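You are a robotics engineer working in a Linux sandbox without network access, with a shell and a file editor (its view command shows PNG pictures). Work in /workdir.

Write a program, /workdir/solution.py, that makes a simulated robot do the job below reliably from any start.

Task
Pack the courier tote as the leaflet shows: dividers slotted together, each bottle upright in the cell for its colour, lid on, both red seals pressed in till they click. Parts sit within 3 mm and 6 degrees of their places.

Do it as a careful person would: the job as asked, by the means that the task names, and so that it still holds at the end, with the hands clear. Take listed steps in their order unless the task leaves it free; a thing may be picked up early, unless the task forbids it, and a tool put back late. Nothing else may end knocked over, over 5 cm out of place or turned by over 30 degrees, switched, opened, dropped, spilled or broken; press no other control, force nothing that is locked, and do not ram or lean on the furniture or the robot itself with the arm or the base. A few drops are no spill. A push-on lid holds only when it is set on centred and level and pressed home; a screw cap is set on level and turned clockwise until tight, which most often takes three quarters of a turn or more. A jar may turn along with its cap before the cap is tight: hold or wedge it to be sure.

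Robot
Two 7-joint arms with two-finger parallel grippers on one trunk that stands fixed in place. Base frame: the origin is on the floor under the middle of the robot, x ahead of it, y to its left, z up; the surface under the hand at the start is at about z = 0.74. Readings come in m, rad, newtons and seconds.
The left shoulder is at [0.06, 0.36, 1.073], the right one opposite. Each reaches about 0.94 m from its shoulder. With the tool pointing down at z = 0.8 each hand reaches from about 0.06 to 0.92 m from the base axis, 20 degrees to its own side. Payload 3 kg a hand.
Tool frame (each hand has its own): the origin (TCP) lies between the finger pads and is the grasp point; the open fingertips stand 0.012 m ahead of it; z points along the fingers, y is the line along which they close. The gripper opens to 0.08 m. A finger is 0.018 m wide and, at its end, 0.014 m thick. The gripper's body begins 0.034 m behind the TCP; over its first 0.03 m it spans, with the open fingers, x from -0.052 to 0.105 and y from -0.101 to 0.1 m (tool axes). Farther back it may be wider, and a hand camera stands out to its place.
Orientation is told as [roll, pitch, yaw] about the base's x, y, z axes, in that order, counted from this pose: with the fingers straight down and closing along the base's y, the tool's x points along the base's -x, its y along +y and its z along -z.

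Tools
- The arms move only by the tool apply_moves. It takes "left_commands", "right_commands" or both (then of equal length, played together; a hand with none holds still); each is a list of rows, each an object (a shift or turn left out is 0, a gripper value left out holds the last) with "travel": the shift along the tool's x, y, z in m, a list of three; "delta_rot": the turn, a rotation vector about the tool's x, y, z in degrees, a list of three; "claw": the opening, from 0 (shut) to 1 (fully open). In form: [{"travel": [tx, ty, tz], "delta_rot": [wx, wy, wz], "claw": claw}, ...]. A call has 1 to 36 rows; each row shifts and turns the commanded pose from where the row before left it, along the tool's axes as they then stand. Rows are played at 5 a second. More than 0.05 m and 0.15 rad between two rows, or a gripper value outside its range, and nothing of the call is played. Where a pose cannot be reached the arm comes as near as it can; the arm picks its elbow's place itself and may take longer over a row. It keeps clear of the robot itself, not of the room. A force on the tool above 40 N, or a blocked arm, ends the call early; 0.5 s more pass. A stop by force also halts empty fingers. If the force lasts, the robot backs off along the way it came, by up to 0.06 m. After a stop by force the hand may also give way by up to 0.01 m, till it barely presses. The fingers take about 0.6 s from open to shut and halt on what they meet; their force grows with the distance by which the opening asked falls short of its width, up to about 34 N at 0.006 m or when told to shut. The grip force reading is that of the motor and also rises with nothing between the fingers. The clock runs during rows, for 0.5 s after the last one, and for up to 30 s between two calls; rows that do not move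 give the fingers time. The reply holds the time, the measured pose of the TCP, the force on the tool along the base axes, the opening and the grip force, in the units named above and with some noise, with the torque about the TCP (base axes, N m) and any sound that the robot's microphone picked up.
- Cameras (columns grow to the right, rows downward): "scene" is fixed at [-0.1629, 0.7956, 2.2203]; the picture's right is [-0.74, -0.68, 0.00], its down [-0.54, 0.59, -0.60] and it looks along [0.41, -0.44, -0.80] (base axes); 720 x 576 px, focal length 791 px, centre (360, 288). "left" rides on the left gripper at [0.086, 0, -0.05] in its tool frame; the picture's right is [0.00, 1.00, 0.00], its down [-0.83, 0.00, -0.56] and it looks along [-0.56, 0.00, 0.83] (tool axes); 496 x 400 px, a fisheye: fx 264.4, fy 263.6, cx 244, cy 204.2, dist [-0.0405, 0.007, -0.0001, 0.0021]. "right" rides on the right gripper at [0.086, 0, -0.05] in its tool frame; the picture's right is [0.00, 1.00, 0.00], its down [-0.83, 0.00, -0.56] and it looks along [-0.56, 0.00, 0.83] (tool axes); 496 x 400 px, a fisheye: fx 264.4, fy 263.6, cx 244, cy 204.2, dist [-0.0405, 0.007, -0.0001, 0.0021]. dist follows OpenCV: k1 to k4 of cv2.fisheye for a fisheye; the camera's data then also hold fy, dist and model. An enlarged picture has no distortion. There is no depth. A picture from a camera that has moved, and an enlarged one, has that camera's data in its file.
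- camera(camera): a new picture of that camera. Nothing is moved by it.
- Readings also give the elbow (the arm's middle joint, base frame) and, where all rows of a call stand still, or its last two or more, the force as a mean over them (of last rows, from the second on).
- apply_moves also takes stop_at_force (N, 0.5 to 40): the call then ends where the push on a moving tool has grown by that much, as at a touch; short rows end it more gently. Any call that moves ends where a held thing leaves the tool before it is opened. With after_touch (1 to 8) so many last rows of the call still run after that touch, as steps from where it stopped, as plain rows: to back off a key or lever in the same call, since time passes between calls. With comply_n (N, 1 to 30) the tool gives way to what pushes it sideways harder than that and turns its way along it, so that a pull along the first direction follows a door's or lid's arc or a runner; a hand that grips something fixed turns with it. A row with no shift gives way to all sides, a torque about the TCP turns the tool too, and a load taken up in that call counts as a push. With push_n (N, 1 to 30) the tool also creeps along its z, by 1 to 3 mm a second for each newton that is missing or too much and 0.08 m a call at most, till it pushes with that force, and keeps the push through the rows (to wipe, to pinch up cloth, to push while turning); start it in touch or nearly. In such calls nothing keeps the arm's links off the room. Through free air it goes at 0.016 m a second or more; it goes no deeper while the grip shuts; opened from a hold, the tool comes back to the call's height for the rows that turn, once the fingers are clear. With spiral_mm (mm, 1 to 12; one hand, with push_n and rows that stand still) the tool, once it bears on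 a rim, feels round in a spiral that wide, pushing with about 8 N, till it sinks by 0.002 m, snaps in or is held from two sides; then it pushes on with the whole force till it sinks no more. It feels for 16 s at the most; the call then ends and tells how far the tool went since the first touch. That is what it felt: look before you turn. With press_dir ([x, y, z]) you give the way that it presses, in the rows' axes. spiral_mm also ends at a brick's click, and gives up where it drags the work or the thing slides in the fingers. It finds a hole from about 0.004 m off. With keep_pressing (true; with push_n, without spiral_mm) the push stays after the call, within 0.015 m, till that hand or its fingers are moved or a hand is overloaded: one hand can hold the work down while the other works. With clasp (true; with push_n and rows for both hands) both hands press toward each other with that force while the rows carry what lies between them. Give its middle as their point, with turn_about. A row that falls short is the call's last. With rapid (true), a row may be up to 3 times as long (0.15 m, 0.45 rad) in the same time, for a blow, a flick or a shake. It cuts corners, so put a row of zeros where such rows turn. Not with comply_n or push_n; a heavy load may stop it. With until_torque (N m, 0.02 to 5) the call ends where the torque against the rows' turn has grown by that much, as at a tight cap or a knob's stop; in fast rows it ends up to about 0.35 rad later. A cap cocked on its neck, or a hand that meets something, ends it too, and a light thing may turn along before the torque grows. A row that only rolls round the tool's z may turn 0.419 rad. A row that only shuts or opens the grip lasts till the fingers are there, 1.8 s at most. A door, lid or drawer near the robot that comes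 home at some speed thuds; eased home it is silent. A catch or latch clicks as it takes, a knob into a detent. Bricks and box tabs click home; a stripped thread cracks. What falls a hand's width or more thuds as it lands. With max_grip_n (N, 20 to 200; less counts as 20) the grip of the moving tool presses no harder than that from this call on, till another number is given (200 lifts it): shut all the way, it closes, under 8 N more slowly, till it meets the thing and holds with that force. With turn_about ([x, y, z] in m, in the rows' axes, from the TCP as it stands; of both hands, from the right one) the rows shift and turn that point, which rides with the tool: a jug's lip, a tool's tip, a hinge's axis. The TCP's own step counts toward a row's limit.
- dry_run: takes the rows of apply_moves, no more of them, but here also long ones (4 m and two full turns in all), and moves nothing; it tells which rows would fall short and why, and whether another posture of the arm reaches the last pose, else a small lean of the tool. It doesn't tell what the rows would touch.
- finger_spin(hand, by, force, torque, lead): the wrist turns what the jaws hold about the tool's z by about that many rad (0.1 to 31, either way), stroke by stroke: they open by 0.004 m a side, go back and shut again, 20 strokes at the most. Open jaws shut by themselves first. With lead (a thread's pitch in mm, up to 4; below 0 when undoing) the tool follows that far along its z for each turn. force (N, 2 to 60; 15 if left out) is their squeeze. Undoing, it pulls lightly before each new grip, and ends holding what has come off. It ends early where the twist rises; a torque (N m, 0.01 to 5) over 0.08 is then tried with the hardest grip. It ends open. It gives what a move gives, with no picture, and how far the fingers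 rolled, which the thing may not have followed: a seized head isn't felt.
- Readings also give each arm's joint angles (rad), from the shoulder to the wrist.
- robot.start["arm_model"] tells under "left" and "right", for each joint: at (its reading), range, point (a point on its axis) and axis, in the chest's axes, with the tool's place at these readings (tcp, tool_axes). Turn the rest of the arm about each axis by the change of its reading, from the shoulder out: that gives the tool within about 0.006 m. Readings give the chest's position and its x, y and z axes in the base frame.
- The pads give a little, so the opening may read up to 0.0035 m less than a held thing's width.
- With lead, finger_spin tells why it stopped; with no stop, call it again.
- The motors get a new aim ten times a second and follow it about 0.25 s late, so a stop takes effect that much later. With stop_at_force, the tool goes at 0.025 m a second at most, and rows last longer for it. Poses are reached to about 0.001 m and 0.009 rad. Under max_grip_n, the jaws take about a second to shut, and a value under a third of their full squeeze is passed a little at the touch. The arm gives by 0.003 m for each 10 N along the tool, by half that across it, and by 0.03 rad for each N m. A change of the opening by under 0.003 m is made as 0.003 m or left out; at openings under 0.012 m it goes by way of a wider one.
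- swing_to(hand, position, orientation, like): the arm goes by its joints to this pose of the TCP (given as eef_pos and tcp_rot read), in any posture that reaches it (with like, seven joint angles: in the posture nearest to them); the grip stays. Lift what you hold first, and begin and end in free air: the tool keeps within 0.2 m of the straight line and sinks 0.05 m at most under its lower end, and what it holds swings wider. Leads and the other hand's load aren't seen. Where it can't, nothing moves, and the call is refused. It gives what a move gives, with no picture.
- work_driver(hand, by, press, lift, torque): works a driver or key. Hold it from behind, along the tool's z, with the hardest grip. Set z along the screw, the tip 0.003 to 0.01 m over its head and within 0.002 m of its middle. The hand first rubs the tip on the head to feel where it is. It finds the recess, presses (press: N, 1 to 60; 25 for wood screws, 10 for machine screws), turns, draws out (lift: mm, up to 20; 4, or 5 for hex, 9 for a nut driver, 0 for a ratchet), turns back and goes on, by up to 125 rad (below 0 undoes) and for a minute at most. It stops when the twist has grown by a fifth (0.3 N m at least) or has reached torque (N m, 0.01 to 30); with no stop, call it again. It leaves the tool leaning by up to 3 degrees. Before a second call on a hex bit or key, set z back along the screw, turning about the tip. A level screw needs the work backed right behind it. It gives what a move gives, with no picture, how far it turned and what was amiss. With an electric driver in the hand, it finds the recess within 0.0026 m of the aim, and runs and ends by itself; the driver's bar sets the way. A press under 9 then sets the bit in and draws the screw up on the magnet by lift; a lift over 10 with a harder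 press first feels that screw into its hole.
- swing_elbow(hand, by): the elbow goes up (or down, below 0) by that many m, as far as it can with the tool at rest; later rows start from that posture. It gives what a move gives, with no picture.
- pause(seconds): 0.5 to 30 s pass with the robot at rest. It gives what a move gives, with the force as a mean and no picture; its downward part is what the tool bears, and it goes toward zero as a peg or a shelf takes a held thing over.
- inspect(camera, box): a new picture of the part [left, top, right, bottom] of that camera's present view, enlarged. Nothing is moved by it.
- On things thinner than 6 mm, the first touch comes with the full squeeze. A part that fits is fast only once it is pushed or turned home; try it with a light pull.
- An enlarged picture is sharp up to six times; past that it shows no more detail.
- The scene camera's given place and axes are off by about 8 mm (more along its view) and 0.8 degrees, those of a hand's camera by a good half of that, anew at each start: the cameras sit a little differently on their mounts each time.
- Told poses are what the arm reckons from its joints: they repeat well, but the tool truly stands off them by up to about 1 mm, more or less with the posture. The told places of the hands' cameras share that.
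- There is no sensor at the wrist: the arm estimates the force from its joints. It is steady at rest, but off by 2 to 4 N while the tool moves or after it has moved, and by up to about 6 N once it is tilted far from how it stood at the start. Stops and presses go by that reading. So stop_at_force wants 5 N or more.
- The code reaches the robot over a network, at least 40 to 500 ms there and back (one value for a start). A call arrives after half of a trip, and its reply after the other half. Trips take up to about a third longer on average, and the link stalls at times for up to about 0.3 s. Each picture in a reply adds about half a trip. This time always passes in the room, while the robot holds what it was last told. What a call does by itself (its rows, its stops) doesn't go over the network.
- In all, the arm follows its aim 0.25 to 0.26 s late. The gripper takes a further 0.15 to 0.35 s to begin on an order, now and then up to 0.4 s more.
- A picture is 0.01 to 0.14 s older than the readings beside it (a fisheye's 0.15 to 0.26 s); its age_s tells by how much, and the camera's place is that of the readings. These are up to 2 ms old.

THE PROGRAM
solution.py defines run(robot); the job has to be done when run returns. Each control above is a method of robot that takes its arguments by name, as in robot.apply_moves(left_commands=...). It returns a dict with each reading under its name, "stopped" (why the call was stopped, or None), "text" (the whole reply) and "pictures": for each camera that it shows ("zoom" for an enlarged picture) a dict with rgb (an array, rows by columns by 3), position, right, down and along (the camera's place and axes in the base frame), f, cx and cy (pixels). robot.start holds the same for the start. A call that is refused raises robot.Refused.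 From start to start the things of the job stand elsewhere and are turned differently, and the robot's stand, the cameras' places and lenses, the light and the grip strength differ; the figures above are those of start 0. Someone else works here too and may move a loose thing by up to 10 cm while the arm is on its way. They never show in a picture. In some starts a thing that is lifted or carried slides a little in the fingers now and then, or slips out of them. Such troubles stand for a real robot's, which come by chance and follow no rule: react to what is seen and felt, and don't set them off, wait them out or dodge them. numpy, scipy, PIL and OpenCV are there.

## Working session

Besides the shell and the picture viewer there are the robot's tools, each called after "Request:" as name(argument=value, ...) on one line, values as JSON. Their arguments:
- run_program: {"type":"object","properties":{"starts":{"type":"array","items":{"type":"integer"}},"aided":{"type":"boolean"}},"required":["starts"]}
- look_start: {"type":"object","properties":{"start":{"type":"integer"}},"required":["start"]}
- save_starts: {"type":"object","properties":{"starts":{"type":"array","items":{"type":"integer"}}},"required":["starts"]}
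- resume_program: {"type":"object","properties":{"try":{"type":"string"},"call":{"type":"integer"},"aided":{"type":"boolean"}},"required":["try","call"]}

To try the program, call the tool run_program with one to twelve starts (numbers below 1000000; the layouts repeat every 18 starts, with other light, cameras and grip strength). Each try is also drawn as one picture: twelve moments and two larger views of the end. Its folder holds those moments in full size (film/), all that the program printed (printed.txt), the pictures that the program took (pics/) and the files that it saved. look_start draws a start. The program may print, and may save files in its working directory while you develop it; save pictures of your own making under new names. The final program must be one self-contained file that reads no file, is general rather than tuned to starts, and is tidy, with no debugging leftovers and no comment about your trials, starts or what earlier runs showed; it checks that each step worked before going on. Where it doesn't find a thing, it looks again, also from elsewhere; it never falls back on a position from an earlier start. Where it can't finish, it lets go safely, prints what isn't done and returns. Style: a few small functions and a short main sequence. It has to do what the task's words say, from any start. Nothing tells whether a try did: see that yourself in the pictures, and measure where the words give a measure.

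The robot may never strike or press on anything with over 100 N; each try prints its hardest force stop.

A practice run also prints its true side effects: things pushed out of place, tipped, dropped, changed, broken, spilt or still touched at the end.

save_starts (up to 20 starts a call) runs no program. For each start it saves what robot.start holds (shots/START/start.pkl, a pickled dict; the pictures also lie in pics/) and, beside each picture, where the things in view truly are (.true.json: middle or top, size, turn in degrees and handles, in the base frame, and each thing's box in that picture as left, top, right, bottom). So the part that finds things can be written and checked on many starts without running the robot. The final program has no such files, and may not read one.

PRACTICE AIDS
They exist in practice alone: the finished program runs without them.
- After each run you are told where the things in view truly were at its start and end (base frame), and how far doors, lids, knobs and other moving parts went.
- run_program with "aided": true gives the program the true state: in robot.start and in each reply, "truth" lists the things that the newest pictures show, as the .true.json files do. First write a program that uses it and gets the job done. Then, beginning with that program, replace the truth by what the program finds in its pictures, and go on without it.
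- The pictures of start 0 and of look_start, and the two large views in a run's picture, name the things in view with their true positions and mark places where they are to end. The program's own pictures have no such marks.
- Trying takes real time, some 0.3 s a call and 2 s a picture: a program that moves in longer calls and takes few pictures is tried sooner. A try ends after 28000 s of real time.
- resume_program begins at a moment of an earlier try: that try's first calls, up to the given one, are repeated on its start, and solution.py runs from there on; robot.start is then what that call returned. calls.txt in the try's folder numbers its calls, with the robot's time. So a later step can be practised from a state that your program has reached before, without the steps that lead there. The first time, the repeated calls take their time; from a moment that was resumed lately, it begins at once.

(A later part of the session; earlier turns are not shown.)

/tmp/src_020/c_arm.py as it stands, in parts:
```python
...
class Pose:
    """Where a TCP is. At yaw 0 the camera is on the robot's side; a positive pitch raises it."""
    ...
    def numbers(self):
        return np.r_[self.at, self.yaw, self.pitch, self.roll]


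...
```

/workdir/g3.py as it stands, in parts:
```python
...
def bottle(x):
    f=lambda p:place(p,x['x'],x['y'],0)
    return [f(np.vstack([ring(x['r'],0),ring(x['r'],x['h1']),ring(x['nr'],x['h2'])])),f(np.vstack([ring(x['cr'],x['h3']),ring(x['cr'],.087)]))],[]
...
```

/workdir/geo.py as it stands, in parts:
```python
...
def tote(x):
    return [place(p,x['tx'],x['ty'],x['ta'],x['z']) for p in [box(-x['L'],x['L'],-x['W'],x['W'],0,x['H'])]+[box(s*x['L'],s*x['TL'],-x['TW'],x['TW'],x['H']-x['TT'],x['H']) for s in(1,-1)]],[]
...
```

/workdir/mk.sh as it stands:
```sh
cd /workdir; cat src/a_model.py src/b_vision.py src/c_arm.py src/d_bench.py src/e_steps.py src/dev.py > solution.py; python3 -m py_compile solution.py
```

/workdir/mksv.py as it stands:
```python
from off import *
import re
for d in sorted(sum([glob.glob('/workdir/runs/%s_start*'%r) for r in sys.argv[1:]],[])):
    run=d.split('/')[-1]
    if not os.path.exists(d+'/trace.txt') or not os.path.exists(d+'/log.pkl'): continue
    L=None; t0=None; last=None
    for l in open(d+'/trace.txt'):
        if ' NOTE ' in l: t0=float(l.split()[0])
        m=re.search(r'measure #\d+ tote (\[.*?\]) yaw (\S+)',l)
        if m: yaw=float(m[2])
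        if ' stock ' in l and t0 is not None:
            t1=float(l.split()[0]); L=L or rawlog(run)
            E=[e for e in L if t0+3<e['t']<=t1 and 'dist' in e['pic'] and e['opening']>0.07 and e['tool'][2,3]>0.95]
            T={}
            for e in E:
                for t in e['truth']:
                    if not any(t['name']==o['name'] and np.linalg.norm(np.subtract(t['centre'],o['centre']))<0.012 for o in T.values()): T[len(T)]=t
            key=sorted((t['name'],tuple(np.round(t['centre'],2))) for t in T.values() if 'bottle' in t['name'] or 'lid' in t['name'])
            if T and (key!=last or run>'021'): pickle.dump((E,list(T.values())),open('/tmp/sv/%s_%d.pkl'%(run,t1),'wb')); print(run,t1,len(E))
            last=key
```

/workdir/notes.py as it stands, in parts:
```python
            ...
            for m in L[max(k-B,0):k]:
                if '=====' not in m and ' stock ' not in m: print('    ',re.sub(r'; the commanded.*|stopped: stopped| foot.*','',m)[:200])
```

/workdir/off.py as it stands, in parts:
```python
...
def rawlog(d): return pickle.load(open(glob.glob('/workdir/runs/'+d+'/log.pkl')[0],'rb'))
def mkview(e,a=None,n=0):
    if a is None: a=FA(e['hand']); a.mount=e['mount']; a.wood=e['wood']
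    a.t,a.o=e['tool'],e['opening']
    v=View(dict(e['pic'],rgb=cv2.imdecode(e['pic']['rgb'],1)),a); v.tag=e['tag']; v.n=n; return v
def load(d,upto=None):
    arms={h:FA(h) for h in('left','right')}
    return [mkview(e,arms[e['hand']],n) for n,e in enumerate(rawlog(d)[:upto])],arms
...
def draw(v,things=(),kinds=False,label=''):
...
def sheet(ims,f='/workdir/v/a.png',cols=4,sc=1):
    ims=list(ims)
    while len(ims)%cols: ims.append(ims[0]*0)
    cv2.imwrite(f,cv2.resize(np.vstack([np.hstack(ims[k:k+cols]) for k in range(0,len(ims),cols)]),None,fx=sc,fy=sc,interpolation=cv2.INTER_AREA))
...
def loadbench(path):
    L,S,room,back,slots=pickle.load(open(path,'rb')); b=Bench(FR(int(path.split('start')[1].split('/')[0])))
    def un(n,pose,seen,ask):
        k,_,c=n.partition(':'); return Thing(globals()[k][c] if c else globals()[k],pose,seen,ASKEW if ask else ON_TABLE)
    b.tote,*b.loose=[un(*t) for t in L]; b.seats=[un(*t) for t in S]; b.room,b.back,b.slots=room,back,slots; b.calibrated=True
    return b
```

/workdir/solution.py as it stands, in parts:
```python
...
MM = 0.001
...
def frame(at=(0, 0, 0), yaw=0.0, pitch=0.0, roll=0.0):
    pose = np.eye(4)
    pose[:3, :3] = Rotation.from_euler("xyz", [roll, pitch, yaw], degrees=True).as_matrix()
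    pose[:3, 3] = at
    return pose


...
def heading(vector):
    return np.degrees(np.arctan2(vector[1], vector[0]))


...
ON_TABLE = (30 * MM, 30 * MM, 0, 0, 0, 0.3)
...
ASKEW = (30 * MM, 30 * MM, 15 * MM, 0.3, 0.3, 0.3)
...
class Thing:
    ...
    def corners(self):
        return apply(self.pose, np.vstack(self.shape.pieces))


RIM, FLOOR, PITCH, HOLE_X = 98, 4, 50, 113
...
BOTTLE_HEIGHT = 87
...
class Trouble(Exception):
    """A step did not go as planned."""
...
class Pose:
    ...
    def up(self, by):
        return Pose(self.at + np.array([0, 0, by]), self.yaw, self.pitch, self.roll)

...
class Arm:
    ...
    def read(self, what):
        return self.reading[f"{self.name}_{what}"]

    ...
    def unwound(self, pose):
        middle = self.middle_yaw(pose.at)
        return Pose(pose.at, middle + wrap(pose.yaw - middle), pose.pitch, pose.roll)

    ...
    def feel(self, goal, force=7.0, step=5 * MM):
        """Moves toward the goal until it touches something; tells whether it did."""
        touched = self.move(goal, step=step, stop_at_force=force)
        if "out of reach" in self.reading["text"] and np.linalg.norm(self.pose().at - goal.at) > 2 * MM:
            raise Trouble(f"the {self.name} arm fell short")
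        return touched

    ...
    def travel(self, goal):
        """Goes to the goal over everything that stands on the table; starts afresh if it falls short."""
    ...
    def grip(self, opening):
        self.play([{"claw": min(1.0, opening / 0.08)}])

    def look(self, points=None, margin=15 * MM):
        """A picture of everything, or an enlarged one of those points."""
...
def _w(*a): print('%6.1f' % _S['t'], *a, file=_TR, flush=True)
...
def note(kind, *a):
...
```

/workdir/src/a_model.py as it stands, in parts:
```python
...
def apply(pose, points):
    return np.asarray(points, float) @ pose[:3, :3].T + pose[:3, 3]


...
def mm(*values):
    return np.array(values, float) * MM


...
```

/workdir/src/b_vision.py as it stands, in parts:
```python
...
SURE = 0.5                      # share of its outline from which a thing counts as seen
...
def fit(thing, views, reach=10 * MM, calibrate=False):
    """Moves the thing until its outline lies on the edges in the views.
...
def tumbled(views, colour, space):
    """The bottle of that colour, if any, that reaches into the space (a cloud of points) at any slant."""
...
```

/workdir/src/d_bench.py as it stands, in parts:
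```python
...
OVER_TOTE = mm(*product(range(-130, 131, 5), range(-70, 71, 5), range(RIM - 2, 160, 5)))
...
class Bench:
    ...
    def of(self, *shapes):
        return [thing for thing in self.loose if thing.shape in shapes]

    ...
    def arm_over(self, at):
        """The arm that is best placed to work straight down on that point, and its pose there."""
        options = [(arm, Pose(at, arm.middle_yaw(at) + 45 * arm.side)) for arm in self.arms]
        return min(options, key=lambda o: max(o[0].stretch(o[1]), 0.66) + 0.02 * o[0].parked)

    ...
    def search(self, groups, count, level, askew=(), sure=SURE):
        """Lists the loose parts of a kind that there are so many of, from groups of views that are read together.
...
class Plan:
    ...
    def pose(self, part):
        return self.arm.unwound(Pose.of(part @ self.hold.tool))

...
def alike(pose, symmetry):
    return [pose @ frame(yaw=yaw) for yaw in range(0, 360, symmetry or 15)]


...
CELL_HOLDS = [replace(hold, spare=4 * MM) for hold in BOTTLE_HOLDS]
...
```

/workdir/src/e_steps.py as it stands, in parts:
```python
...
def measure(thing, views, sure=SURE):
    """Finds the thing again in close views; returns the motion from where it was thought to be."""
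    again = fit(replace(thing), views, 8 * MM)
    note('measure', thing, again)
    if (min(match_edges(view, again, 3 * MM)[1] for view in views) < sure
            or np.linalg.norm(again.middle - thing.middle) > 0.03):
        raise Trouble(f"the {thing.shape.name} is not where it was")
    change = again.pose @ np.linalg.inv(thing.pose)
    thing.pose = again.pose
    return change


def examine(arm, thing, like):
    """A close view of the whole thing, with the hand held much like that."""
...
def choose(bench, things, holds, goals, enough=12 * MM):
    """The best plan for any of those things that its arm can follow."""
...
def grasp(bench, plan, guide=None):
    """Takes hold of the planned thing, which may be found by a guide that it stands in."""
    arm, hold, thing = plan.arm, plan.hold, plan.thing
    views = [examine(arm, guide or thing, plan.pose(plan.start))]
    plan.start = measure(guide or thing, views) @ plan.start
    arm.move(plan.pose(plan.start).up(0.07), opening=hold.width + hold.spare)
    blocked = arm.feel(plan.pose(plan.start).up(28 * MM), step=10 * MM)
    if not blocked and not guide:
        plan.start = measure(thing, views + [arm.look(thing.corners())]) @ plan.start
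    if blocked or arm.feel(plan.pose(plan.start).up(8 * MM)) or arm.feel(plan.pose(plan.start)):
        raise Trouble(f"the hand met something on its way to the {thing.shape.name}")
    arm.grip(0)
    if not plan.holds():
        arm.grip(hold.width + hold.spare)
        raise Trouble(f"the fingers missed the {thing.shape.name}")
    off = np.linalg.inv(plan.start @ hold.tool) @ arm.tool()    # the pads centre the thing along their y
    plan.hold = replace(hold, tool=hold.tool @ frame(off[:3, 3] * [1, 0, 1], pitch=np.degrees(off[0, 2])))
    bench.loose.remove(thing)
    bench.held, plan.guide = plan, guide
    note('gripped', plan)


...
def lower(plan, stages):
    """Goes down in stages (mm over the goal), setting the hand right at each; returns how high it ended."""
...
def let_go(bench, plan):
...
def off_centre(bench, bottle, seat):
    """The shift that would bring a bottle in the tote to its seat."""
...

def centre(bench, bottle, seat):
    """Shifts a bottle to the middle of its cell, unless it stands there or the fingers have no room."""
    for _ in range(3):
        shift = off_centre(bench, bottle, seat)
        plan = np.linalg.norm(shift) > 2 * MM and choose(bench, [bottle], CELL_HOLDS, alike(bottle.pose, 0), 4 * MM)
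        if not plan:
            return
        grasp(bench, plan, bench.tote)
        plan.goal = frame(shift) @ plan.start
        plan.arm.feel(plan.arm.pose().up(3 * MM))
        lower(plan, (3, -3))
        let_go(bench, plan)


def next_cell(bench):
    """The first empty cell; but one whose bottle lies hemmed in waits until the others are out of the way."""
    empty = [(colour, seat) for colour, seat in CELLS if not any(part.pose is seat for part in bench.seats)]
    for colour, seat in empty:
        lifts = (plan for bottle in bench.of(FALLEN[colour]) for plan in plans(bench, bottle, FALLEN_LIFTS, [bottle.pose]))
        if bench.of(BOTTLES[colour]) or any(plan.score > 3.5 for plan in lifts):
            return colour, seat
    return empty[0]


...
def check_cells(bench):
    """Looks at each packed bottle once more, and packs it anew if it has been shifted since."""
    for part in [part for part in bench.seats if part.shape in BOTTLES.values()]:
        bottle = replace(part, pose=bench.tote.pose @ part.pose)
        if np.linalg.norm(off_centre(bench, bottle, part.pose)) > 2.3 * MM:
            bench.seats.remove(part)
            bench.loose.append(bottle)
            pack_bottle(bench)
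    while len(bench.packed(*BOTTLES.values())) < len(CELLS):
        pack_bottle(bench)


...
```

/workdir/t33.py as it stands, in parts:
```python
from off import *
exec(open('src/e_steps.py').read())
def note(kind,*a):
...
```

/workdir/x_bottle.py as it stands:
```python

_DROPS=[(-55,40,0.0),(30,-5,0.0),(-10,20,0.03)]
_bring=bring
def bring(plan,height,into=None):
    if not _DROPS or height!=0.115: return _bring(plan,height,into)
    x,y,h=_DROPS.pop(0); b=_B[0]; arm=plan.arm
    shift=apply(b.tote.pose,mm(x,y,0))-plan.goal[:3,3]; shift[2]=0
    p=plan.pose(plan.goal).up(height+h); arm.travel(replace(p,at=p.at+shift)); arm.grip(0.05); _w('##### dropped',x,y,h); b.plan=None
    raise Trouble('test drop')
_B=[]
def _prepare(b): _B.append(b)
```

```bash
cd /workdir && grep -v -E "joints|swung" runs/023_start55/trace.txt | sed -E "s/stock .*(\('(orange) bottle[^)]*\)).*/stock \1/; s/; the commanded.*//; s/stopped: stopped//" | cut -c1-215 | grep -v -E "measure.* tote|=====|cell " | head -80
```

```text
 940.9 stock ('orange bottle', [0.59, -0.056, 0.819], 0.94)
 940.9 plan right orange bottle score 3.23 [581.2, -25.5, 851.6] y107.5 p-15.5 r8.5 -> [643.7, -324.0, 766.5] y-0.0 p20.0 r0.0
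 980.9 measure #33 orange bottle [594.5, -81.7, 789.5] yaw -75.70 moved [-1.0, 6.3, -7.7] 0.33 seen 0.64 TRUE orange bottle [587.0, -54.0, 822.0] yaw -119.0 tilt 55 z [0.776, 0.868]
 986.9 measure #34 orange bottle [595.1, -84.6, 792.5] yaw -75.91 moved [0.7, -2.9, 3.0] -0.21 seen 0.50 TRUE orange bottle [587.0, -54.0, 822.0] yaw -119.0 tilt 55 z [0.776, 0.868]
 993.3 gripped #35 [581.2, -25.4, 851.2] y106.0 p-18.7 r4.8 w 20.7 expect [589.7, -54.3, 816.6] top 854.8 TRUE orange bottle [587.0, -53.0, 822.0] yaw -119.0 tilt 55 z [0.776, 0.868]
1003.0 brought #36 [643.2, -323.8, 816.0] y-0.1 p20.0 r0.0 w 20.7 expect [602.5, -323.7, 808.1] top 827.2 TRUE orange bottle [603.0, -323.0, 811.0] yaw 85.0 tilt 93 z [0.782, 0.84]
1009.0 lowered off [0.0, 0.2, -1.1] [0.52, 0.29, 0.29] F [-1.8, -0.5, -1.7]
1012.7 plan right orange bottle score 4.56 [642.1, -324.0, 761.1] y-0.0 p45.0 r0.0 -> [604.0, -326.1, 822.1] y90.0 p-45.0 r0.0
1017.5 measure #37 orange bottle [559.8, -319.9, 759.0] yaw 179.76 moved [-0.2, 4.1, 0.0] -0.24 seen 0.83 TRUE orange bottle [602.0, -320.0, 759.0] yaw 90.0 tilt 90 z [0.732, 0.786]
1023.4 measure #38 orange bottle [560.0, -319.9, 759.0] yaw 179.79 moved [0.1, -0.0, 0.0] 0.03 seen 0.83 TRUE orange bottle [602.0, -320.0, 759.0] yaw 90.0 tilt 90 z [0.732, 0.786]
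1029.9 gripped #39 [642.4, -320.7, 760.7] y-0.0 p45.1 r0.9 w 21.0 expect [603.4, -320.1, 759.0] top 778.0 TRUE orange bottle [602.0, -320.0, 759.0] yaw 89.0 tilt 90 z [0.732, 0.786]
1040.0 brought #40 [604.5, -326.1, 871.6] y90.2 p-45.1 r0.0 w 21.0 expect [604.5, -324.2, 832.6] top 876.2 TRUE orange bottle [604.0, -324.0, 831.0] yaw -136.0 tilt 0 z [0.788, 0.875]
1046.1 lowered off [0.1, -0.2, 1.4] [-0.27, -0.19, 0.0] F [-1.7, 1.3, 4.9]
1049.8 plan right orange bottle score 4.30 [604.0, -324.0, 829.0] y-0.0 p0.0 r0.0 -> [578.7, -22.0, 833.0] y13.7 p0.0 r0.0
1056.8 measure #41 orange bottle [603.5, -323.9, 740.0] yaw -90.00 moved [-0.5, 0.1, 0.0] 0.00 seen 0.95 TRUE orange bottle [604.0, -324.0, 783.0] yaw -136.0 tilt 0 z [0.74, 0.827]
1062.5 measure #42 orange bottle [603.6, -323.9, 740.0] yaw -90.00 moved [0.1, 0.0, 0.0] 0.00 seen 0.96 TRUE orange bottle [604.0, -324.0, 783.0] yaw -136.0 tilt 0 z [0.74, 0.827]
1069.0 gripped #43 [604.0, -324.2, 829.2] y-0.1 p0.0 r-0.1 w 20.7 expect [603.6, -324.3, 803.5] top 827.0 TRUE orange bottle [604.0, -324.0, 784.0] yaw -136.0 tilt 0 z [0.74, 0.827]
1076.4 ##### dropped -55 40 0.0
1076.4 NOTE test drop
1147.3 stock ('orange bottle', [0.619, -0.103, 0.82], 0.75)
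1147.3 plan left orange bottle score 2.57 [646.4, -83.3, 847.3] y-146.5 p25.8 r0.0 -> [375.0, 60.0, 767.0] y0.0 p0.0 r0.0
1183.2 measure #78 orange bottle [588.5, -120.0, 803.2] yaw -147.51 moved [-0.1, 1.6, -1.6] -1.05 seen 0.54 TRUE orange bottle [621.0, -100.0, 824.0] yaw -83.0 tilt 66 z [0.782, 0.866]
1189.4 measure #79 orange bottle [588.9, -120.0, 804.2] yaw -147.38 moved [0.4, 0.0, 0.9] 0.13 seen 0.55 TRUE orange bottle [621.0, -100.0, 824.0] yaw -83.0 tilt 66 z [0.782, 0.866]
1193.3   call 199 apply_moves  in row 3 (left hand): the force on the tool changed by as much as was asked
1193.3 NOTE the hand met something on its way to the orange bottle
1271.8 stock ('orange bottle', [0.618, -0.103, 0.821], 0.82)
1271.8 plan left orange bottle score 3.01 [646.0, -82.9, 847.5] y33.2 p-25.4 r0.0 -> [412.0, 23.0, 767.0] y-90.0 p0.0 r0.0
1307.6 measure #117 orange bottle [599.5, -114.8, 797.6] yaw -145.85 moved [11.8, 6.2, -7.8] 0.99 seen 0.43 TRUE orange bottle [621.0, -100.0, 824.0] yaw -83.0 tilt 66 z [0.782, 0.866]
1307.6 NOTE the orange bottle is not where it was
1378.1 stock ('orange bottle', [0.618, -0.103, 0.821], 0.71)
1378.1 plan left orange bottle score 2.97 [645.4, -81.6, 847.4] y9.3 p-26.9 r0.9 -> [412.0, 23.0, 767.0] y-112.0 p0.0 r0.0
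1415.5 measure #149 orange bottle [597.3, -117.5, 795.9] yaw -147.21 moved [9.4, 4.1, -9.9] -0.91 seen 0.51 TRUE orange bottle [621.0, -100.0, 824.0] yaw -83.0 tilt 66 z [0.782, 0.866]
1421.9 measure #150 orange bottle [601.0, -118.7, 790.0] yaw -142.35 moved [3.7, -1.1, -5.9] 4.86 seen 0.30 TRUE orange bottle [621.0, -100.0, 824.0] yaw -83.0 tilt 66 z [0.782, 0.866]
1421.9 NOTE the orange bottle is not where it was
1498.9 stock ('orange bottle', [0.618, -0.103, 0.821], 0.72)
1498.9 plan left orange bottle score 2.99 [645.4, -81.6, 847.2] y-171.0 p26.6 r-0.7 -> [385.8, 38.2, 767.0] y-67.0 p0.0 r0.0
1535.7 measure #186 orange bottle [587.9, -120.3, 804.0] yaw -147.16 moved [0.4, 1.1, -2.2] -0.50 seen 0.54 TRUE orange bottle [621.0, -100.0, 824.0] yaw -83.0 tilt 66 z [0.782, 0.866]
1541.8 measure #187 orange bottle [588.3, -120.1, 804.3] yaw -147.28 moved [0.5, 0.2, 0.3] -0.11 seen 0.53 TRUE orange bottle [621.0, -100.0, 824.0] yaw -83.0 tilt 66 z [0.782, 0.866]
1544.5   call 407 apply_moves  in row 6 (left hand): the force on the tool changed by as much as was asked
1544.5 NOTE the hand met something on its way to the orange bottle
1620.2 stock ('orange bottle', [0.618, -0.103, 0.82], 0.72)
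1620.2 plan left orange bottle score 1.89 [647.6, -79.9, 847.3] y11.1 p-6.8 r0.7 -> [411.0, 20.5, 766.5] y-112.0 p20.0 r0.0
1656.4 measure #218 orange bottle [592.5, -118.2, 797.9] yaw -146.00 moved [3.9, 3.8, -7.2] -1.23 seen 0.54 TRUE orange bottle [621.0, -99.0, 824.0] yaw -83.0 tilt 67 z [0.782, 0.865]
1662.8 measure #219 orange bottle [593.3, -120.4, 799.0] yaw -143.76 moved [0.8, -2.2, 1.1] 2.24 seen 0.47 TRUE orange bottle [621.0, -99.0, 824.0] yaw -83.0 tilt 67 z [0.782, 0.865]
1665.2   call 475 apply_moves  in row 5 (left hand): the force on the tool changed by as much as was asked
1665.2 NOTE the hand met something on its way to the orange bottle
1742.1 stock ('orange bottle', [0.621, -0.102, 0.82], 0.76)
1742.1 plan left orange bottle score 1.77 [650.9, -79.0, 847.2] y10.8 p-6.3 r0.5 -> [411.0, 20.5, 766.5] y-112.0 p20.0 r0.0
1778.5 measure #254 orange bottle [600.7, -116.2, 790.7] yaw -142.34 moved [9.4, 4.7, -15.0] 2.78 seen 0.51 TRUE orange bottle [623.0, -98.0, 824.0] yaw -83.0 tilt 67 z [0.782, 0.866]
1784.9 measure #255 orange bottle [602.1, -115.7, 789.1] yaw -141.49 moved [1.5, 0.5, -1.6] 0.85 seen 0.33 TRUE orange bottle [623.0, -98.0, 824.0] yaw -83.0 tilt 67 z [0.782, 0.866]
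1784.9 NOTE the orange bottle is not where it was
1859.3 stock ('orange bottle', [0.621, -0.102, 0.82], 0.75)
1859.3 plan right orange bottle score 2.24 [648.9, -80.6, 846.8] y34.9 p-24.8 r0.0 -> [641.0, -324.0, 767.0] y-0.0 p0.0 r0.0
1899.0 measure #289 orange bottle [603.6, -112.7, 796.7] yaw -144.07 moved [12.2, 8.1, -8.7] 0.98 seen 0.45 TRUE orange bottle [623.0, -98.0, 824.0] yaw -83.0 tilt 67 z [0.782, 0.866]
1899.0 NOTE the orange bottle is not where it was
1968.8 stock ('orange bottle', [0.621, -0.102, 0.82], 0.79)
1968.8 plan left orange bottle score 3.00 [647.5, -79.5, 847.1] y-169.6 p26.9 r-0.9 -> [385.8, 38.2, 767.0] y-67.0 p0.0 r0.0
2005.7 measure #324 orange bottle [591.9, -118.6, 804.4] yaw -146.24 moved [1.0, 2.1, -1.2] -1.11 seen 0.52 TRUE orange bottle [623.0, -98.0, 824.0] yaw -83.0 tilt 67 z [0.782, 0.866]
2013.2 measure #325 orange bottle [591.7, -118.7, 805.1] yaw -146.29 moved [-0.2, -0.1, 0.7] -0.05 seen 0.57 TRUE orange bottle [623.0, -98.0, 824.0] yaw -83.0 tilt 67 z [0.782, 0.866]
2015.6   call 681 SHORT left  row 4 (row 4: the arm is stretched; short by 0.004 m and 0.122 rad) [0.696, 1.333, 0.321, 0.483, -0.803, 1.752, -1.958]
2015.6 NOTE the left arm fell short
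2091.7 stock ('orange bottle', [0.621, -0.101, 0.82], 0.72)
2091.7 plan left orange bottle score 2.96 [647.1, -79.3, 847.5] y-169.1 p27.7 r-1.3 -> [375.0, 60.0, 767.0] y-22.0 p0.0 r0.0
2127.2 measure #356 orange bottle [590.5, -120.0, 804.5] yaw -145.89 moved [-0.9, 0.8, -0.4] -1.37 seen 0.67 TRUE orange bottle [623.0, -98.0, 824.0] yaw -83.0 tilt 67 z [0.782, 0.866]
2133.8 measure #357 orange bottle [591.7, -118.1, 802.0] yaw -146.62 moved [1.1, 1.9, -2.5] -0.73 seen 0.50 TRUE orange bottle [623.0, -98.0, 824.0] yaw -83.0 tilt 67 z [0.782, 0.866]
2137.3   call 750 apply_moves  in row 3 (left hand): the force on the tool changed by as much as was asked
2137.3 NOTE the hand met something on its way to the orange bottle
2218.9 stock ('orange bottle', [0.621, -0.102, 0.82], 0.76)
2218.9 plan left orange bottle score 1.75 [650.9, -79.0, 846.9] y10.3 p-6.0 r0.4 -> [411.0, 20.5, 766.5] y-112.0 p20.0 r0.0
2254.8 measure #392 orange bottle [593.9, -118.4, 800.8] yaw -146.13 moved [3.2, 2.2, -5.1] -0.52 seen 0.59 TRUE orange bottle [623.0, -98.0, 824.0] yaw -83.0 tilt 67 z [0.782, 0.866]
2261.3 measure #393 orange bottle [593.3, -119.5, 802.1] yaw -144.85 moved [-0.6, -1.1, 1.4] 1.27 seen 0.50 TRUE orange bottle [623.0, -98.0, 824.0] yaw -83.0 tilt 67 z [0.782, 0.866]
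2264.9   call 824 apply_moves  in row 3 (left hand): the force on the tool changed by as much as was asked
2264.9 NOTE the hand met something on its way to the orange bottle
2341.1 stock ('orange bottle', [0.621, -0.101, 0.82], 0.7)
2341.1 plan left orange bottle score 1.84 [650.8, -78.2, 847.6] y11.4 p-6.6 r0.6 -> [411.0, 20.5, 766.5] y-112.0 p20.0 r0.0
2377.6 measure #426 orange bottle [600.3, -116.1, 790.7] yaw -142.72 moved [8.5, 4.5, -15.0] 1.77 seen 0.48 TRUE orange bottle [623.0, -98.0, 824.0] yaw -83.0 tilt 67 z [0.782, 0.865]
2383.9 measure #427 orange bottle [590.9, -120.4, 806.5] yaw -145.22 moved [-9.4, -4.3, 15.8] -2.50 seen 0.43 TRUE orange bottle [623.0, -98.0, 824.0] yaw -83.0 tilt 67 z [0.782, 0.865]
2386.2   call 894 apply_moves  in row 5 (left hand): the force on the tool changed by as much as was asked
2386.2 NOTE the hand met something on its way to the orange bottle
```

```bash
cd /workdir && python3 mksv.py 023 >/dev/null; cat > t43.py <<'E'
from t33 import *
np.set_printoptions(suppress=True)
E,T=pickle.load(open('/tmp/sv/023_start55_1147.pkl','rb')); vs=[mkview(e) for e in E]; b=loadbench(glob.glob('/workdir/runs/023_start55/bench119*.pkl')[0])
th=tumbled(vs,'orange',apply(b.tote.pose,OVER_TOTE))[0]; print(apply(th.pose,mm(0,0,43.5)),np.degrees(np.arccos(th.pose[2,2])),th.seen,[t for t in T if 'orange' in t['name']])
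L=rawlog('023_start55'); cl=[mkview(L[n],n=n) for n in (78,79,80,117,149,218,219,220)]
print([np.round(Pose.of(v.tool).numbers(),3) for v in cl])
sheet([draw(v,[th]) for v in cl],sc=0.75)
E
python3 t43.py
```

```text
[ 0.62122698 -0.09999272  0.82361638] 64.22238557805328 0.7383578431372549 [{'name': 'orange bottle', 'centre': [0.621, -0.1, 0.824], 'size': [0.038, 0.038, 0.087], 'yaw': -83.0, 'tilt': 66, 'foot_top_z': [0.782, 0.866]}, {'name': 'orange bottle', 'centre': [0.642, -0.054, 0.787], 'size': [0.038, 0.038, 0.087], 'yaw': 169.0, 'tilt': 0, 'foot_top_z': [0.744, 0.831]}]
[array([   0.569,   -0.137,    0.946, -146.391,   24.981,    0.115]), array([   0.647,   -0.082,    0.872, -147.307,   24.924,    7.105]), array([   0.646,   -0.082,    0.852, -147.078,   26.413,   15.183]), array([  0.532,  -0.16 ,   1.018,  33.174, -25.21 ,   0.115]), array([  0.517,  -0.12 ,   1.018,   8.881, -25.21 ,   0.172]), array([ 0.611, -0.104,  0.984, 10.886, -5.099, -0.115]), array([  0.65 ,  -0.078,   0.872,   8.079, -11.688,  -2.292]), array([  0.646,  -0.077,   0.856,   4.011, -23.205, -21.314])]
```

View /workdir/v/a.png

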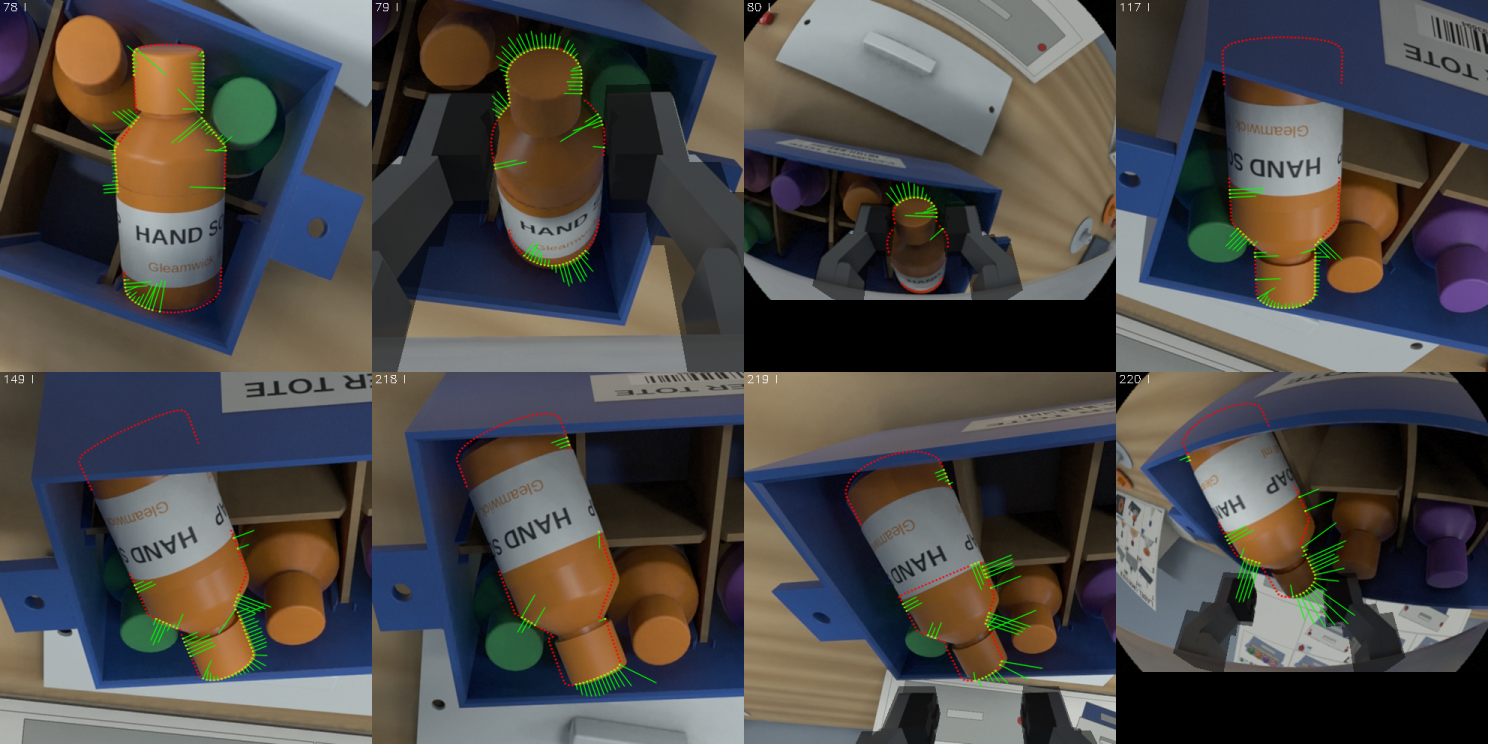

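```bash
cd /workdir && python3 - <<'E'
def sub(f,a,b,n=1):
    s=open(f).read(); assert s.count(a)==n,(f,a,s.count(a)); open(f,'w').write(s.replace(a,b))
D='src/d_bench.py'; V='src/b_vision.py'; S='src/e_steps.py'
sub(S,"again = fit(replace(thing), views, 8 * MM)","again = fit(replace(thing, spread=ON_TABLE), views, 8 * MM)")
sub(S,'''    views = [examine(arm, guide or thing, plan.pose(plan.start))]
    plan.start = measure(guide or thing, views) @ plan.start
''','''    sure = 0.3 if thing.spread is ASKEW else SURE       # what lies askew is partly hidden by what it leans on
    views = [examine(arm, guide or thing, plan.pose(plan.start))]
    plan.start = measure(guide or thing, views, sure) @ plan.start
''')
sub(S,"views + [arm.look(thing.corners())]) @","views + [arm.look(thing.corners())], sure) @")
E
awk '$2>1074 && $2<1082' runs/023_start55/calls.txt; sed -i 's/^_DROPS=.*/_DROPS=[(30,-5,0.0),(-10,20,0.03),(-60,35,0.0)]/' x_bottle.py; python3 mkres.py 015_start55 9 x_bottle.py && python3 -m py_compile solution.py
```

```text
651 1075.1 s apply_moves
652 1076.4 s apply_moves
653 1077.8 s pause
654 1078.1 s camera
655 1079.6 s pause
656 1079.9 s camera
```

```bash
cd /workdir && sed -i 's/^_DROPS=.*/_DROPS=[(-55,40,0.0),(30,-5,0.0),(-10,20,0.03),(-60,15,0.0)]/' x_bottle.py; python3 mkres.py 015_start55 9 x_bottle.py && python3 -m py_compile solution.py
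```

```text
(no output)
```

Request:
resume_program(try="021_start55", call=525, aided=true)

```text
start 55: the program ran to its end; ended at 2662 s after 1075 calls; force stops 0; side effects: none; picture: runs/024_start55/film.png
truly, at the start (base frame, m): courier tote middle [0.608, -0.04, 0.789], turned 103.0 degrees; long divider middle [0.583, 0.222, 0.775], turned -105.0 degrees; short divider middle [0.455, 0.256, 0.775], turned -105.0 degrees; short divider middle [0.498, 0.245, 0.775], turned -105.0 degrees; short divider middle [0.54, 0.233, 0.775], turned -105.0 degrees; green bottle middle [0.817, -0.341, 0.783], turned 121.0 degrees; green bottle middle [0.783, -0.243, 0.783], turned 61.0 degrees; orange bottle middle [0.518, -0.376, 0.783], turned -9.0 degrees; orange bottle middle [0.602, -0.232, 0.783], turned 149.0 degrees; purple bottle middle [0.417, -0.283, 0.783], turned 61.0 degrees; purple bottle middle [0.439, 0.022, 0.783], turned 94.0 degrees; pink bottle middle [0.697, -0.253, 0.783], turned -97.0 degrees; pink bottle middle [0.349, -0.083, 0.783], turned -97.0 degrees; tote lid middle [0.755, -0.03, 0.753], turned -90.0 degrees; red seal middle [0.714, 0.333, 0.748], turned 172.0 degrees; red seal middle [0.745, 0.159, 0.748], turned -84.0 degrees
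truly, at the end (base frame, m): courier tote middle [0.601, -0.033, 0.789], turned 100.0 degrees; tote lid middle [0.601, -0.032, 0.845], turned 100.0 degrees; red seal middle [0.581, 0.078, 0.839], turned 55.0 degrees; red seal middle [0.62, -0.144, 0.839], turned -158.0 degrees; scanner battery middle [0.46, 0.65, 0.746], turned -87.0 degrees; green bush middle [0.55, -0.54, 0.746], turned -90.0 degrees; unwinder base middle [0.61, -0.7, 0.795], turned -90.0 degrees; grey platter middle [0.66, -0.51, 0.754], turned -90.0 degrees; guide spool middle [0.56, -0.86, 0.766], turned -90.0 degrees
Starting this step over: test drop.
Starting this step over: no hand can bring the orange bottle to its place.
Starting this step over: test drop.
Starting this step over: test drop.
Starting this step over: no hand can bring the orange bottle to its place.
Starting this step over: test drop.
The tote is packed and sealed.
sim 2662 s, cpu 324 s, 1075 calls, 351 views
```

```bash
cd /workdir && grep -v -E "joints|swung" runs/024_start55/trace.txt | sed -E "s/stock .*(\('(orange) bottle[^)]*\)).*/stock \1/; s/; the commanded.*//; s/stopped: stopped//" | cut -c1-200 | grep -E "stock|gripped|NOTE|pulled|shoved|#####|off_centre|dry|SHORT" | head -60
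```

```text
 939.1 stock ('orange bottle', [0.59, -0.056, 0.819], 0.84)
 992.2 gripped #34 [581.3, -24.2, 851.8] y107.8 p-15.7 r8.3 w 20.7 expect [590.0, -54.4, 818.9] top 855.8 TRUE orange bottle [587.0, -54.0, 822.0] yaw -118.0 tilt 55 z [0.776, 0.867]
1028.5 gripped #38 [640.7, -322.1, 760.9] y-0.7 p45.1 r0.1 w 21.0 expect [602.5, -321.4, 759.0] top 778.0 TRUE orange bottle [601.0, -322.0, 759.0] yaw 90.0 tilt 90 z [0.732, 0.786]
1067.7 gripped #42 [604.6, -324.1, 828.7] y-0.3 p0.0 r0.0 w 20.7 expect [604.7, -324.1, 803.5] top 827.0 TRUE orange bottle [605.0, -324.0, 783.0] yaw -133.0 tilt 0 z [0.74, 0.827]
1075.4 ##### dropped -55 40 0.0
1075.4 NOTE test drop
1146.1 stock ('orange bottle', [0.618, -0.105, 0.82], 0.73)
1194.7 gripped #78 [646.4, -77.6, 847.5] y19.3 p-5.4 r-0.2 w 24.9 expect [619.3, -104.1, 820.3] top 851.0 TRUE orange bottle [620.0, -101.0, 823.0] yaw -90.0 tilt 70 z [0.786, 0.861]
1226.3 shoved [0.0976237 0.0266115 0.0256   ]
1226.3 NOTE no hand can bring the orange bottle to its place
1302.9 stock ('orange bottle', [0.423, 0.066, 0.759], 0.99)
1340.1 gripped #118 [406.3, 27.8, 761.2] y-110.6 p34.7 r0.1 w 21.0 expect [423.7, 65.5, 759.0] top 778.0 TRUE orange bottle [420.0, 65.0, 759.0] yaw 161.0 tilt 90 z [0.737, 0.78]
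1392.9 gripped #122 [460.6, -85.2, 828.9] y-149.9 p0.2 r0.0 w 20.7 expect [461.2, -84.9, 803.5] top 827.0 TRUE orange bottle [461.0, -85.0, 784.0] yaw -142.0 tilt 0 z [0.74, 0.827]
1400.0 ##### dropped 30 -5 0.0
1400.0 NOTE test drop
1475.2 stock ('orange bottle', [0.573, 0.01, 0.833], 0.92)
1524.9 gripped #158 [541.1, 21.6, 854.0] y-13.9 p24.0 r0.2 w 20.7 expect [573.7, 10.7, 832.9] top 864.0 TRUE orange bottle [572.0, 14.0, 836.0] yaw -111.0 tilt 65 z [0.797, 0.875]
1566.4 gripped #162 [387.0, 88.1, 761.8] y134.9 p35.1 r-0.3 w 21.0 expect [416.7, 58.5, 759.0] top 778.0 TRUE orange bottle [414.0, 60.0, 759.0] yaw -136.0 tilt 90 z [0.736, 0.781]
1604.5 gripped #166 [602.6, -324.8, 829.0] y-0.1 p-0.1 r0.0 w 20.7 expect [603.2, -324.8, 803.5] top 827.0 TRUE orange bottle [603.0, -324.0, 784.0] yaw 170.0 tilt 0 z [0.74, 0.827]
1612.0 ##### dropped -10 20 0.03
1612.0 NOTE test drop
1689.4 stock ('orange bottle', [0.585, -0.074, 0.817], 0.79)
1736.2 gripped #200 [596.9, -106.6, 846.7] y-86.9 p-9.9 r-17.8 w 20.7 expect [586.4, -73.8, 817.1] top 850.6 TRUE orange bottle [588.0, -75.0, 821.0] yaw -167.0 tilt 64 z [0.783, 0.859]
1771.2 shoved [0.0008 0.0006 0.0011]
1771.2 NOTE no hand can bring the orange bottle to its place
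1844.8 stock ('orange bottle', [0.323, 0.072, 0.759], 0.79)
1897.1 gripped #235 [320.0, 69.6, 762.5] y72.6 p0.3 r0.2 w 36.7 expect [323.9, 71.1, 759.0] top 778.0 TRUE orange bottle [320.0, 71.0, 759.0] yaw -16.0 tilt 90 z [0.736, 0.781]
1937.5 gripped #239 [603.0, -361.9, 761.4] y-90.0 p45.0 r-0.1 w 21.0 expect [602.9, -323.2, 759.0] top 778.0 TRUE orange bottle [603.0, -322.0, 759.0] yaw 1.0 tilt 90 z [0.736, 0.782]
1978.7 gripped #243 [603.0, -324.6, 829.5] y0.0 p-0.2 r0.0 w 20.7 expect [603.5, -324.6, 803.5] top 827.0 TRUE orange bottle [603.0, -324.0, 784.0] yaw 103.0 tilt 0 z [0.74, 0.827]
1986.2 ##### dropped -60 15 0.0
1986.2 NOTE test drop
2057.2 stock ('orange bottle', [0.596, -0.093, 0.868], 0.89)
2105.4 gripped #282 [595.9, -92.7, 892.6] y-142.8 p0.2 r-0.1 w 20.7 expect [595.8, -92.7, 867.8] top 891.3 TRUE orange bottle [596.0, -93.0, 848.0] yaw 127.0 tilt 0 z [0.804, 0.891]
2143.2 gripped #286 [413.2, 60.5, 829.3] y-135.0 p0.5 r-0.2 w 20.7 expect [413.4, 60.9, 803.5] top 827.0 TRUE orange bottle [413.0, 60.0, 784.0] yaw 135.0 tilt 0 z [0.74, 0.827]
2177.8 gripped #290 [413.1, 59.4, 829.5] y-120.0 p0.0 r-0.1 w 20.4 expect [412.9, 59.1, 803.5] top 827.0 TRUE orange bottle [413.0, 59.0, 784.0] yaw 150.0 tilt 0 z [0.74, 0.827]
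2207.6 off_centre [-0.1 -0.5  0. ]
2228.8 gripped #296 [417.2, -283.1, 829.2] y-164.9 p0.1 r0.2 w 20.7 expect [417.4, -283.2, 803.5] top 827.0 TRUE purple bottle [417.0, -283.0, 784.0] yaw 61.0 tilt 0 z [0.74, 0.827]
2258.9 off_centre [-1.1  0.4  0. ]
2279.4 gripped #302 [354.2, -80.8, 829.1] y-150.0 p0.0 r0.2 w 20.4 expect [350.0, -83.4, 803.5] top 827.0 TRUE pink bottle [350.0, -83.0, 784.0] yaw -97.0 tilt 0 z [0.74, 0.827]
2309.0 off_centre [ 0.1 -0.1  0. ]
2312.0 off_centre [0.5 0.5 0. ]
2315.0 off_centre [-3.8  1.4  0. ]
2318.1 off_centre [-3.8  1.5  0. ]
2321.1 off_centre [-3.8  1.4  0. ]
2337.7 gripped #311 [625.4, -4.7, 833.0] y-5.7 p0.2 r-0.3 w 20.7 expect [625.3, -4.9, 807.5] top 831.1 TRUE purple bottle [625.0, -5.0, 788.0] yaw 61.0 tilt 0 z [0.744, 0.831]
2349.9 off_centre [-0.1 -0.6  0. ]
2352.9 off_centre [-1.7 -3.7  0. ]
2356.0 off_centre [-1.7 -3.8  0. ]
2358.9 off_centre [-1.7 -3.8  0. ]
2377.5 gripped #317 [631.2, -48.9, 833.3] y-155.8 p-0.2 r0.1 w 20.7 expect [631.3, -48.9, 807.5] top 831.0 TRUE orange bottle [632.0, -49.0, 788.0] yaw 164.0 tilt 0 z [0.744, 0.831]
2392.0 off_centre [-0.5  0.3  0. ]
2395.1 off_centre [-1.5  0.9  0. ]
2398.2 off_centre [ 0.5 -4.1  0. ]
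2401.3 off_centre [ 0.4 -4.1  0. ]
2404.3 off_centre [ 0.5 -4.1  0. ]
2408.2 off_centre [ 0.  -0.6  0. ]
2411.3 off_centre [-1.   0.2  0. ]
2414.4 off_centre [ 0.1 -0.2  0. ]
2445.3 gripped #329 [755.0, -30.7, 763.9] y180.1 p7.9 r-0.3 w 69.7 expect [754.9, -30.6, 756.8] top 767.2 TRUE tote lid [755.0, -30.0, 754.0] yaw -90.0 tilt 0 z [0.74, 0.767]
2509.6 gripped #335 [702.3, 334.8, 756.6] y-188.3 p35.9 r-0.3 w 14.6 expect [713.6, 334.6, 748.0] top 756.0 TRUE red seal [714.0, 333.0, 748.0] yaw -118.0 tilt 91 z [0.74, 0.757]
```

```bash
cd /workdir && python3 - <<'E'
import glob,re,numpy as np
for d in sorted(glob.glob('runs/01[45]_start*/trace.txt')):
    seq=[]; cell=''
    for l in list(open(d))+['=====']:
        if '=====' in l:
            if seq and max(seq)>1.8: print(d[5:16],cell,seq)
            seq=[]
        if ' cell ' in l: cell=l[12:].strip()
        m=re.search(r'off_centre \[(.*)\]',l)
        if m: seq.append(round(float(np.linalg.norm([float(x) for x in m[1].split()])),1))
E
grep -c off_centre runs/01[45]*/trace.txt | tr '\n' ' '
```

```text
014_start40  [2.1, 0.7]
014_start45  [2.0, 0.6]
015_start24 green [0.075 0.025] [2.3]
015_start40 purple [ 0.025 -0.025] [2.3, 0.5]
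015_start40 orange [-0.025 -0.025] [2.1, 0.6]
015_start40 green [-0.075 -0.025] [2.6, 1.1]
015_start40 orange [0.025 0.025] [2.6, 1.3]
015_start44 pink [-0.075  0.025] [2.2, 0.5]
015_start52 orange [0.025 0.025] [2.2, 0.5]
015_start53 green [0.075 0.025] [2.3, 0.6]
015_start54 green [-0.075 -0.025] [2.1, 0.6]
runs/014_start20/trace.txt:8 runs/014_start24/trace.txt:2 runs/014_start29/trace.txt:8 runs/014_start30/trace.txt:8 runs/014_start36/trace.txt:8 runs/014_start37/trace.txt:8 runs/014_start40/trace.txt:9 runs/014_start44/trace.txt:2 runs/014_start45/trace.txt:9 runs/014_start49/trace.txt:8 runs/014_start50/trace.txt:8 runs/014_start51/trace.txt:0 runs/015_start20/trace.txt:8 runs/015_start24/trace.txt:8 runs/015_start30/trace.txt:8 runs/015_start36/trace.txt:8 runs/015_start37/trace.txt:8 runs/015_start40/trace.txt:12 runs/015_start44/trace.txt:9 runs/015_start51/trace.txt:8 runs/015_start52/trace.txt:9 runs/015_start53/trace.txt:9 runs/015_start54/trace.txt:9 runs/015_start55/trace.txt:8 
```

```bash
cd /workdir && python3 - <<'E'
def sub(f,a,b,n=1):
    s=open(f).read(); assert s.count(a)==n,(f,a,s.count(a)); open(f,'w').write(s.replace(a,b))
D='src/d_bench.py'; V='src/b_vision.py'; S='src/e_steps.py'
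s=open(S).read()
a=s.index('def centre('); b=s.index('def next_cell')
s=s[:a]+'''def rock(bench, bottle, way):
    """Tips a bottle against the wall that it stands too near for the fingers, so that its foot slides off it."""
    arm, _ = bench.arm_over(bench.tote.at + mm(0, 0, RIM))
    at = bottle.at + mm(0, 0, BOTTLE_HEIGHT - 1) - 23 * MM * way
    pose = min((arm.unwound(Pose(at, heading(way) + turn)) for turn in (0, 180)), key=arm.strain)
    arm.travel(pose.up(0.04))
    arm.grip(0)
    if not arm.feel(pose):
        arm.feel(replace(pose, at=at + 7.5 * MM * way + mm(0, 0, 6)), step=1.5 * MM)
        note('rocked', 1000 * (arm.pose().at - at), arm.read('wrist_force'))
        arm.feel(pose.up(10 * MM), step=1.5 * MM)


def centre(bench, bottle, seat):
    """Shifts a bottle to the middle of its cell."""
    for _ in range(5):
        shift = off_centre(bench, bottle, seat)
        off = np.linalg.norm(shift)
        plan = off > 2 * MM and choose(bench, [bottle], CELL_HOLDS, alike(bottle.pose, 0), 4 * MM)
        if plan:
            grasp(bench, plan, bench.tote)
            plan.goal = frame(shift) @ plan.start
            plan.arm.feel(plan.arm.pose().up(3 * MM))
            lower(plan, (3, -3))
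            let_go(bench, plan)
        elif off > 2.4 * MM:
            rock(bench, bottle, -shift / off)
        else:
            return
    raise Trouble(f"the {bottle.shape.name} does not stay in the middle of its cell")


'''+s[b:]
open(S,'w').write(s)
sub(S,"part.pose)) > 2.3 * MM","part.pose)) > 2.4 * MM")
E
cat > x_corner.py <<'E'

_cc=check_cells; _once=[]
def check_cells(bench):
    if not _once:
        _once.append(1)
        for k,(dx,dy) in ((0,(4,4)),(3,(0,4.2)),(4,(4.2,0)),(7,(2.5,2.5))):
            part=bench.seats[4+k]; sg=np.sign(part.pose[:2,3]); b=replace(part,pose=bench.tote.pose@part.pose); off_centre(bench,b,part.pose)
            arm,_=bench.arm_over(bench.tote.at+mm(0,0,RIM)); R=bench.tote.pose[:3,:3]; way=R@np.r_[sg,0]/2**.5
            pose=min((arm.unwound(Pose(b.at+mm(0,0,89)-0.007*way,heading(way)+t)) for t in(0,180)),key=arm.strain)
            arm.travel(pose.up(0.04)); arm.grip(0.026); arm.feel(pose); arm.grip(0); arm.feel(pose.up(0.002))
            goal=replace(pose,at=pose.at+R@mm(dx*sg[0],dy*sg[1],0)+(bench.tote.pose@part.pose)[:3,3]-b.at); arm.feel(goal.up(0.002),step=0.001); arm.feel(goal); arm.grip(0.0245); arm.feel(goal.up(0.03)); _w('##### displaced',k)
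    _cc(bench)
E
python3 mkres.py 015_start55 12 x_corner.py && python3 -m py_compile solution.py
```

```text
(no output)
```

Request:
resume_program(try="015_start55", call=412, aided=true)

```text
start 55: the program ran to its end; ended at 1507 s after 483 calls; force stops 0; side effects: none; picture: runs/025_start55/film.png
truly, at the start (base frame, m): courier tote middle [0.608, -0.04, 0.789], turned 103.0 degrees; long divider middle [0.583, 0.222, 0.775], turned -105.0 degrees; short divider middle [0.455, 0.256, 0.775], turned -105.0 degrees; short divider middle [0.498, 0.245, 0.775], turned -105.0 degrees; short divider middle [0.54, 0.233, 0.775], turned -105.0 degrees; green bottle middle [0.817, -0.341, 0.783], turned 121.0 degrees; green bottle middle [0.783, -0.243, 0.783], turned 61.0 degrees; orange bottle middle [0.518, -0.376, 0.783], turned -9.0 degrees; orange bottle middle [0.602, -0.232, 0.783], turned 149.0 degrees; purple bottle middle [0.417, -0.283, 0.783], turned 61.0 degrees; purple bottle middle [0.439, 0.022, 0.783], turned 94.0 degrees; pink bottle middle [0.697, -0.253, 0.783], turned -97.0 degrees; pink bottle middle [0.349, -0.083, 0.783], turned -97.0 degrees; tote lid middle [0.755, -0.03, 0.753], turned -90.0 degrees; red seal middle [0.714, 0.333, 0.748], turned 172.0 degrees; red seal middle [0.745, 0.159, 0.748], turned -84.0 degrees
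truly, at the end (base frame, m): courier tote middle [0.614, -0.036, 0.789], turned 104.0 degrees; tote lid middle [0.614, -0.036, 0.845], turned 104.0 degrees; red seal middle [0.587, 0.074, 0.839], turned 60.0 degrees; red seal middle [0.64, -0.145, 0.839], turned -142.0 degrees; scanner battery middle [0.46, 0.65, 0.746], turned -87.0 degrees; green bush middle [0.55, -0.54, 0.746], turned -90.0 degrees; unwinder base middle [0.61, -0.7, 0.795], turned -90.0 degrees; grey platter middle [0.66, -0.51, 0.754], turned -90.0 degrees; guide spool middle [0.56, -0.86, 0.766], turned -90.0 degrees; orange flange middle [0.75, -0.625, 0.753], turned -90.0 degrees
Starting this step over: the pink bottle does not stay in the middle of its cell.
The tote is packed and sealed.
sim 1507 s, cpu 56 s, 483 calls, 137 views
```

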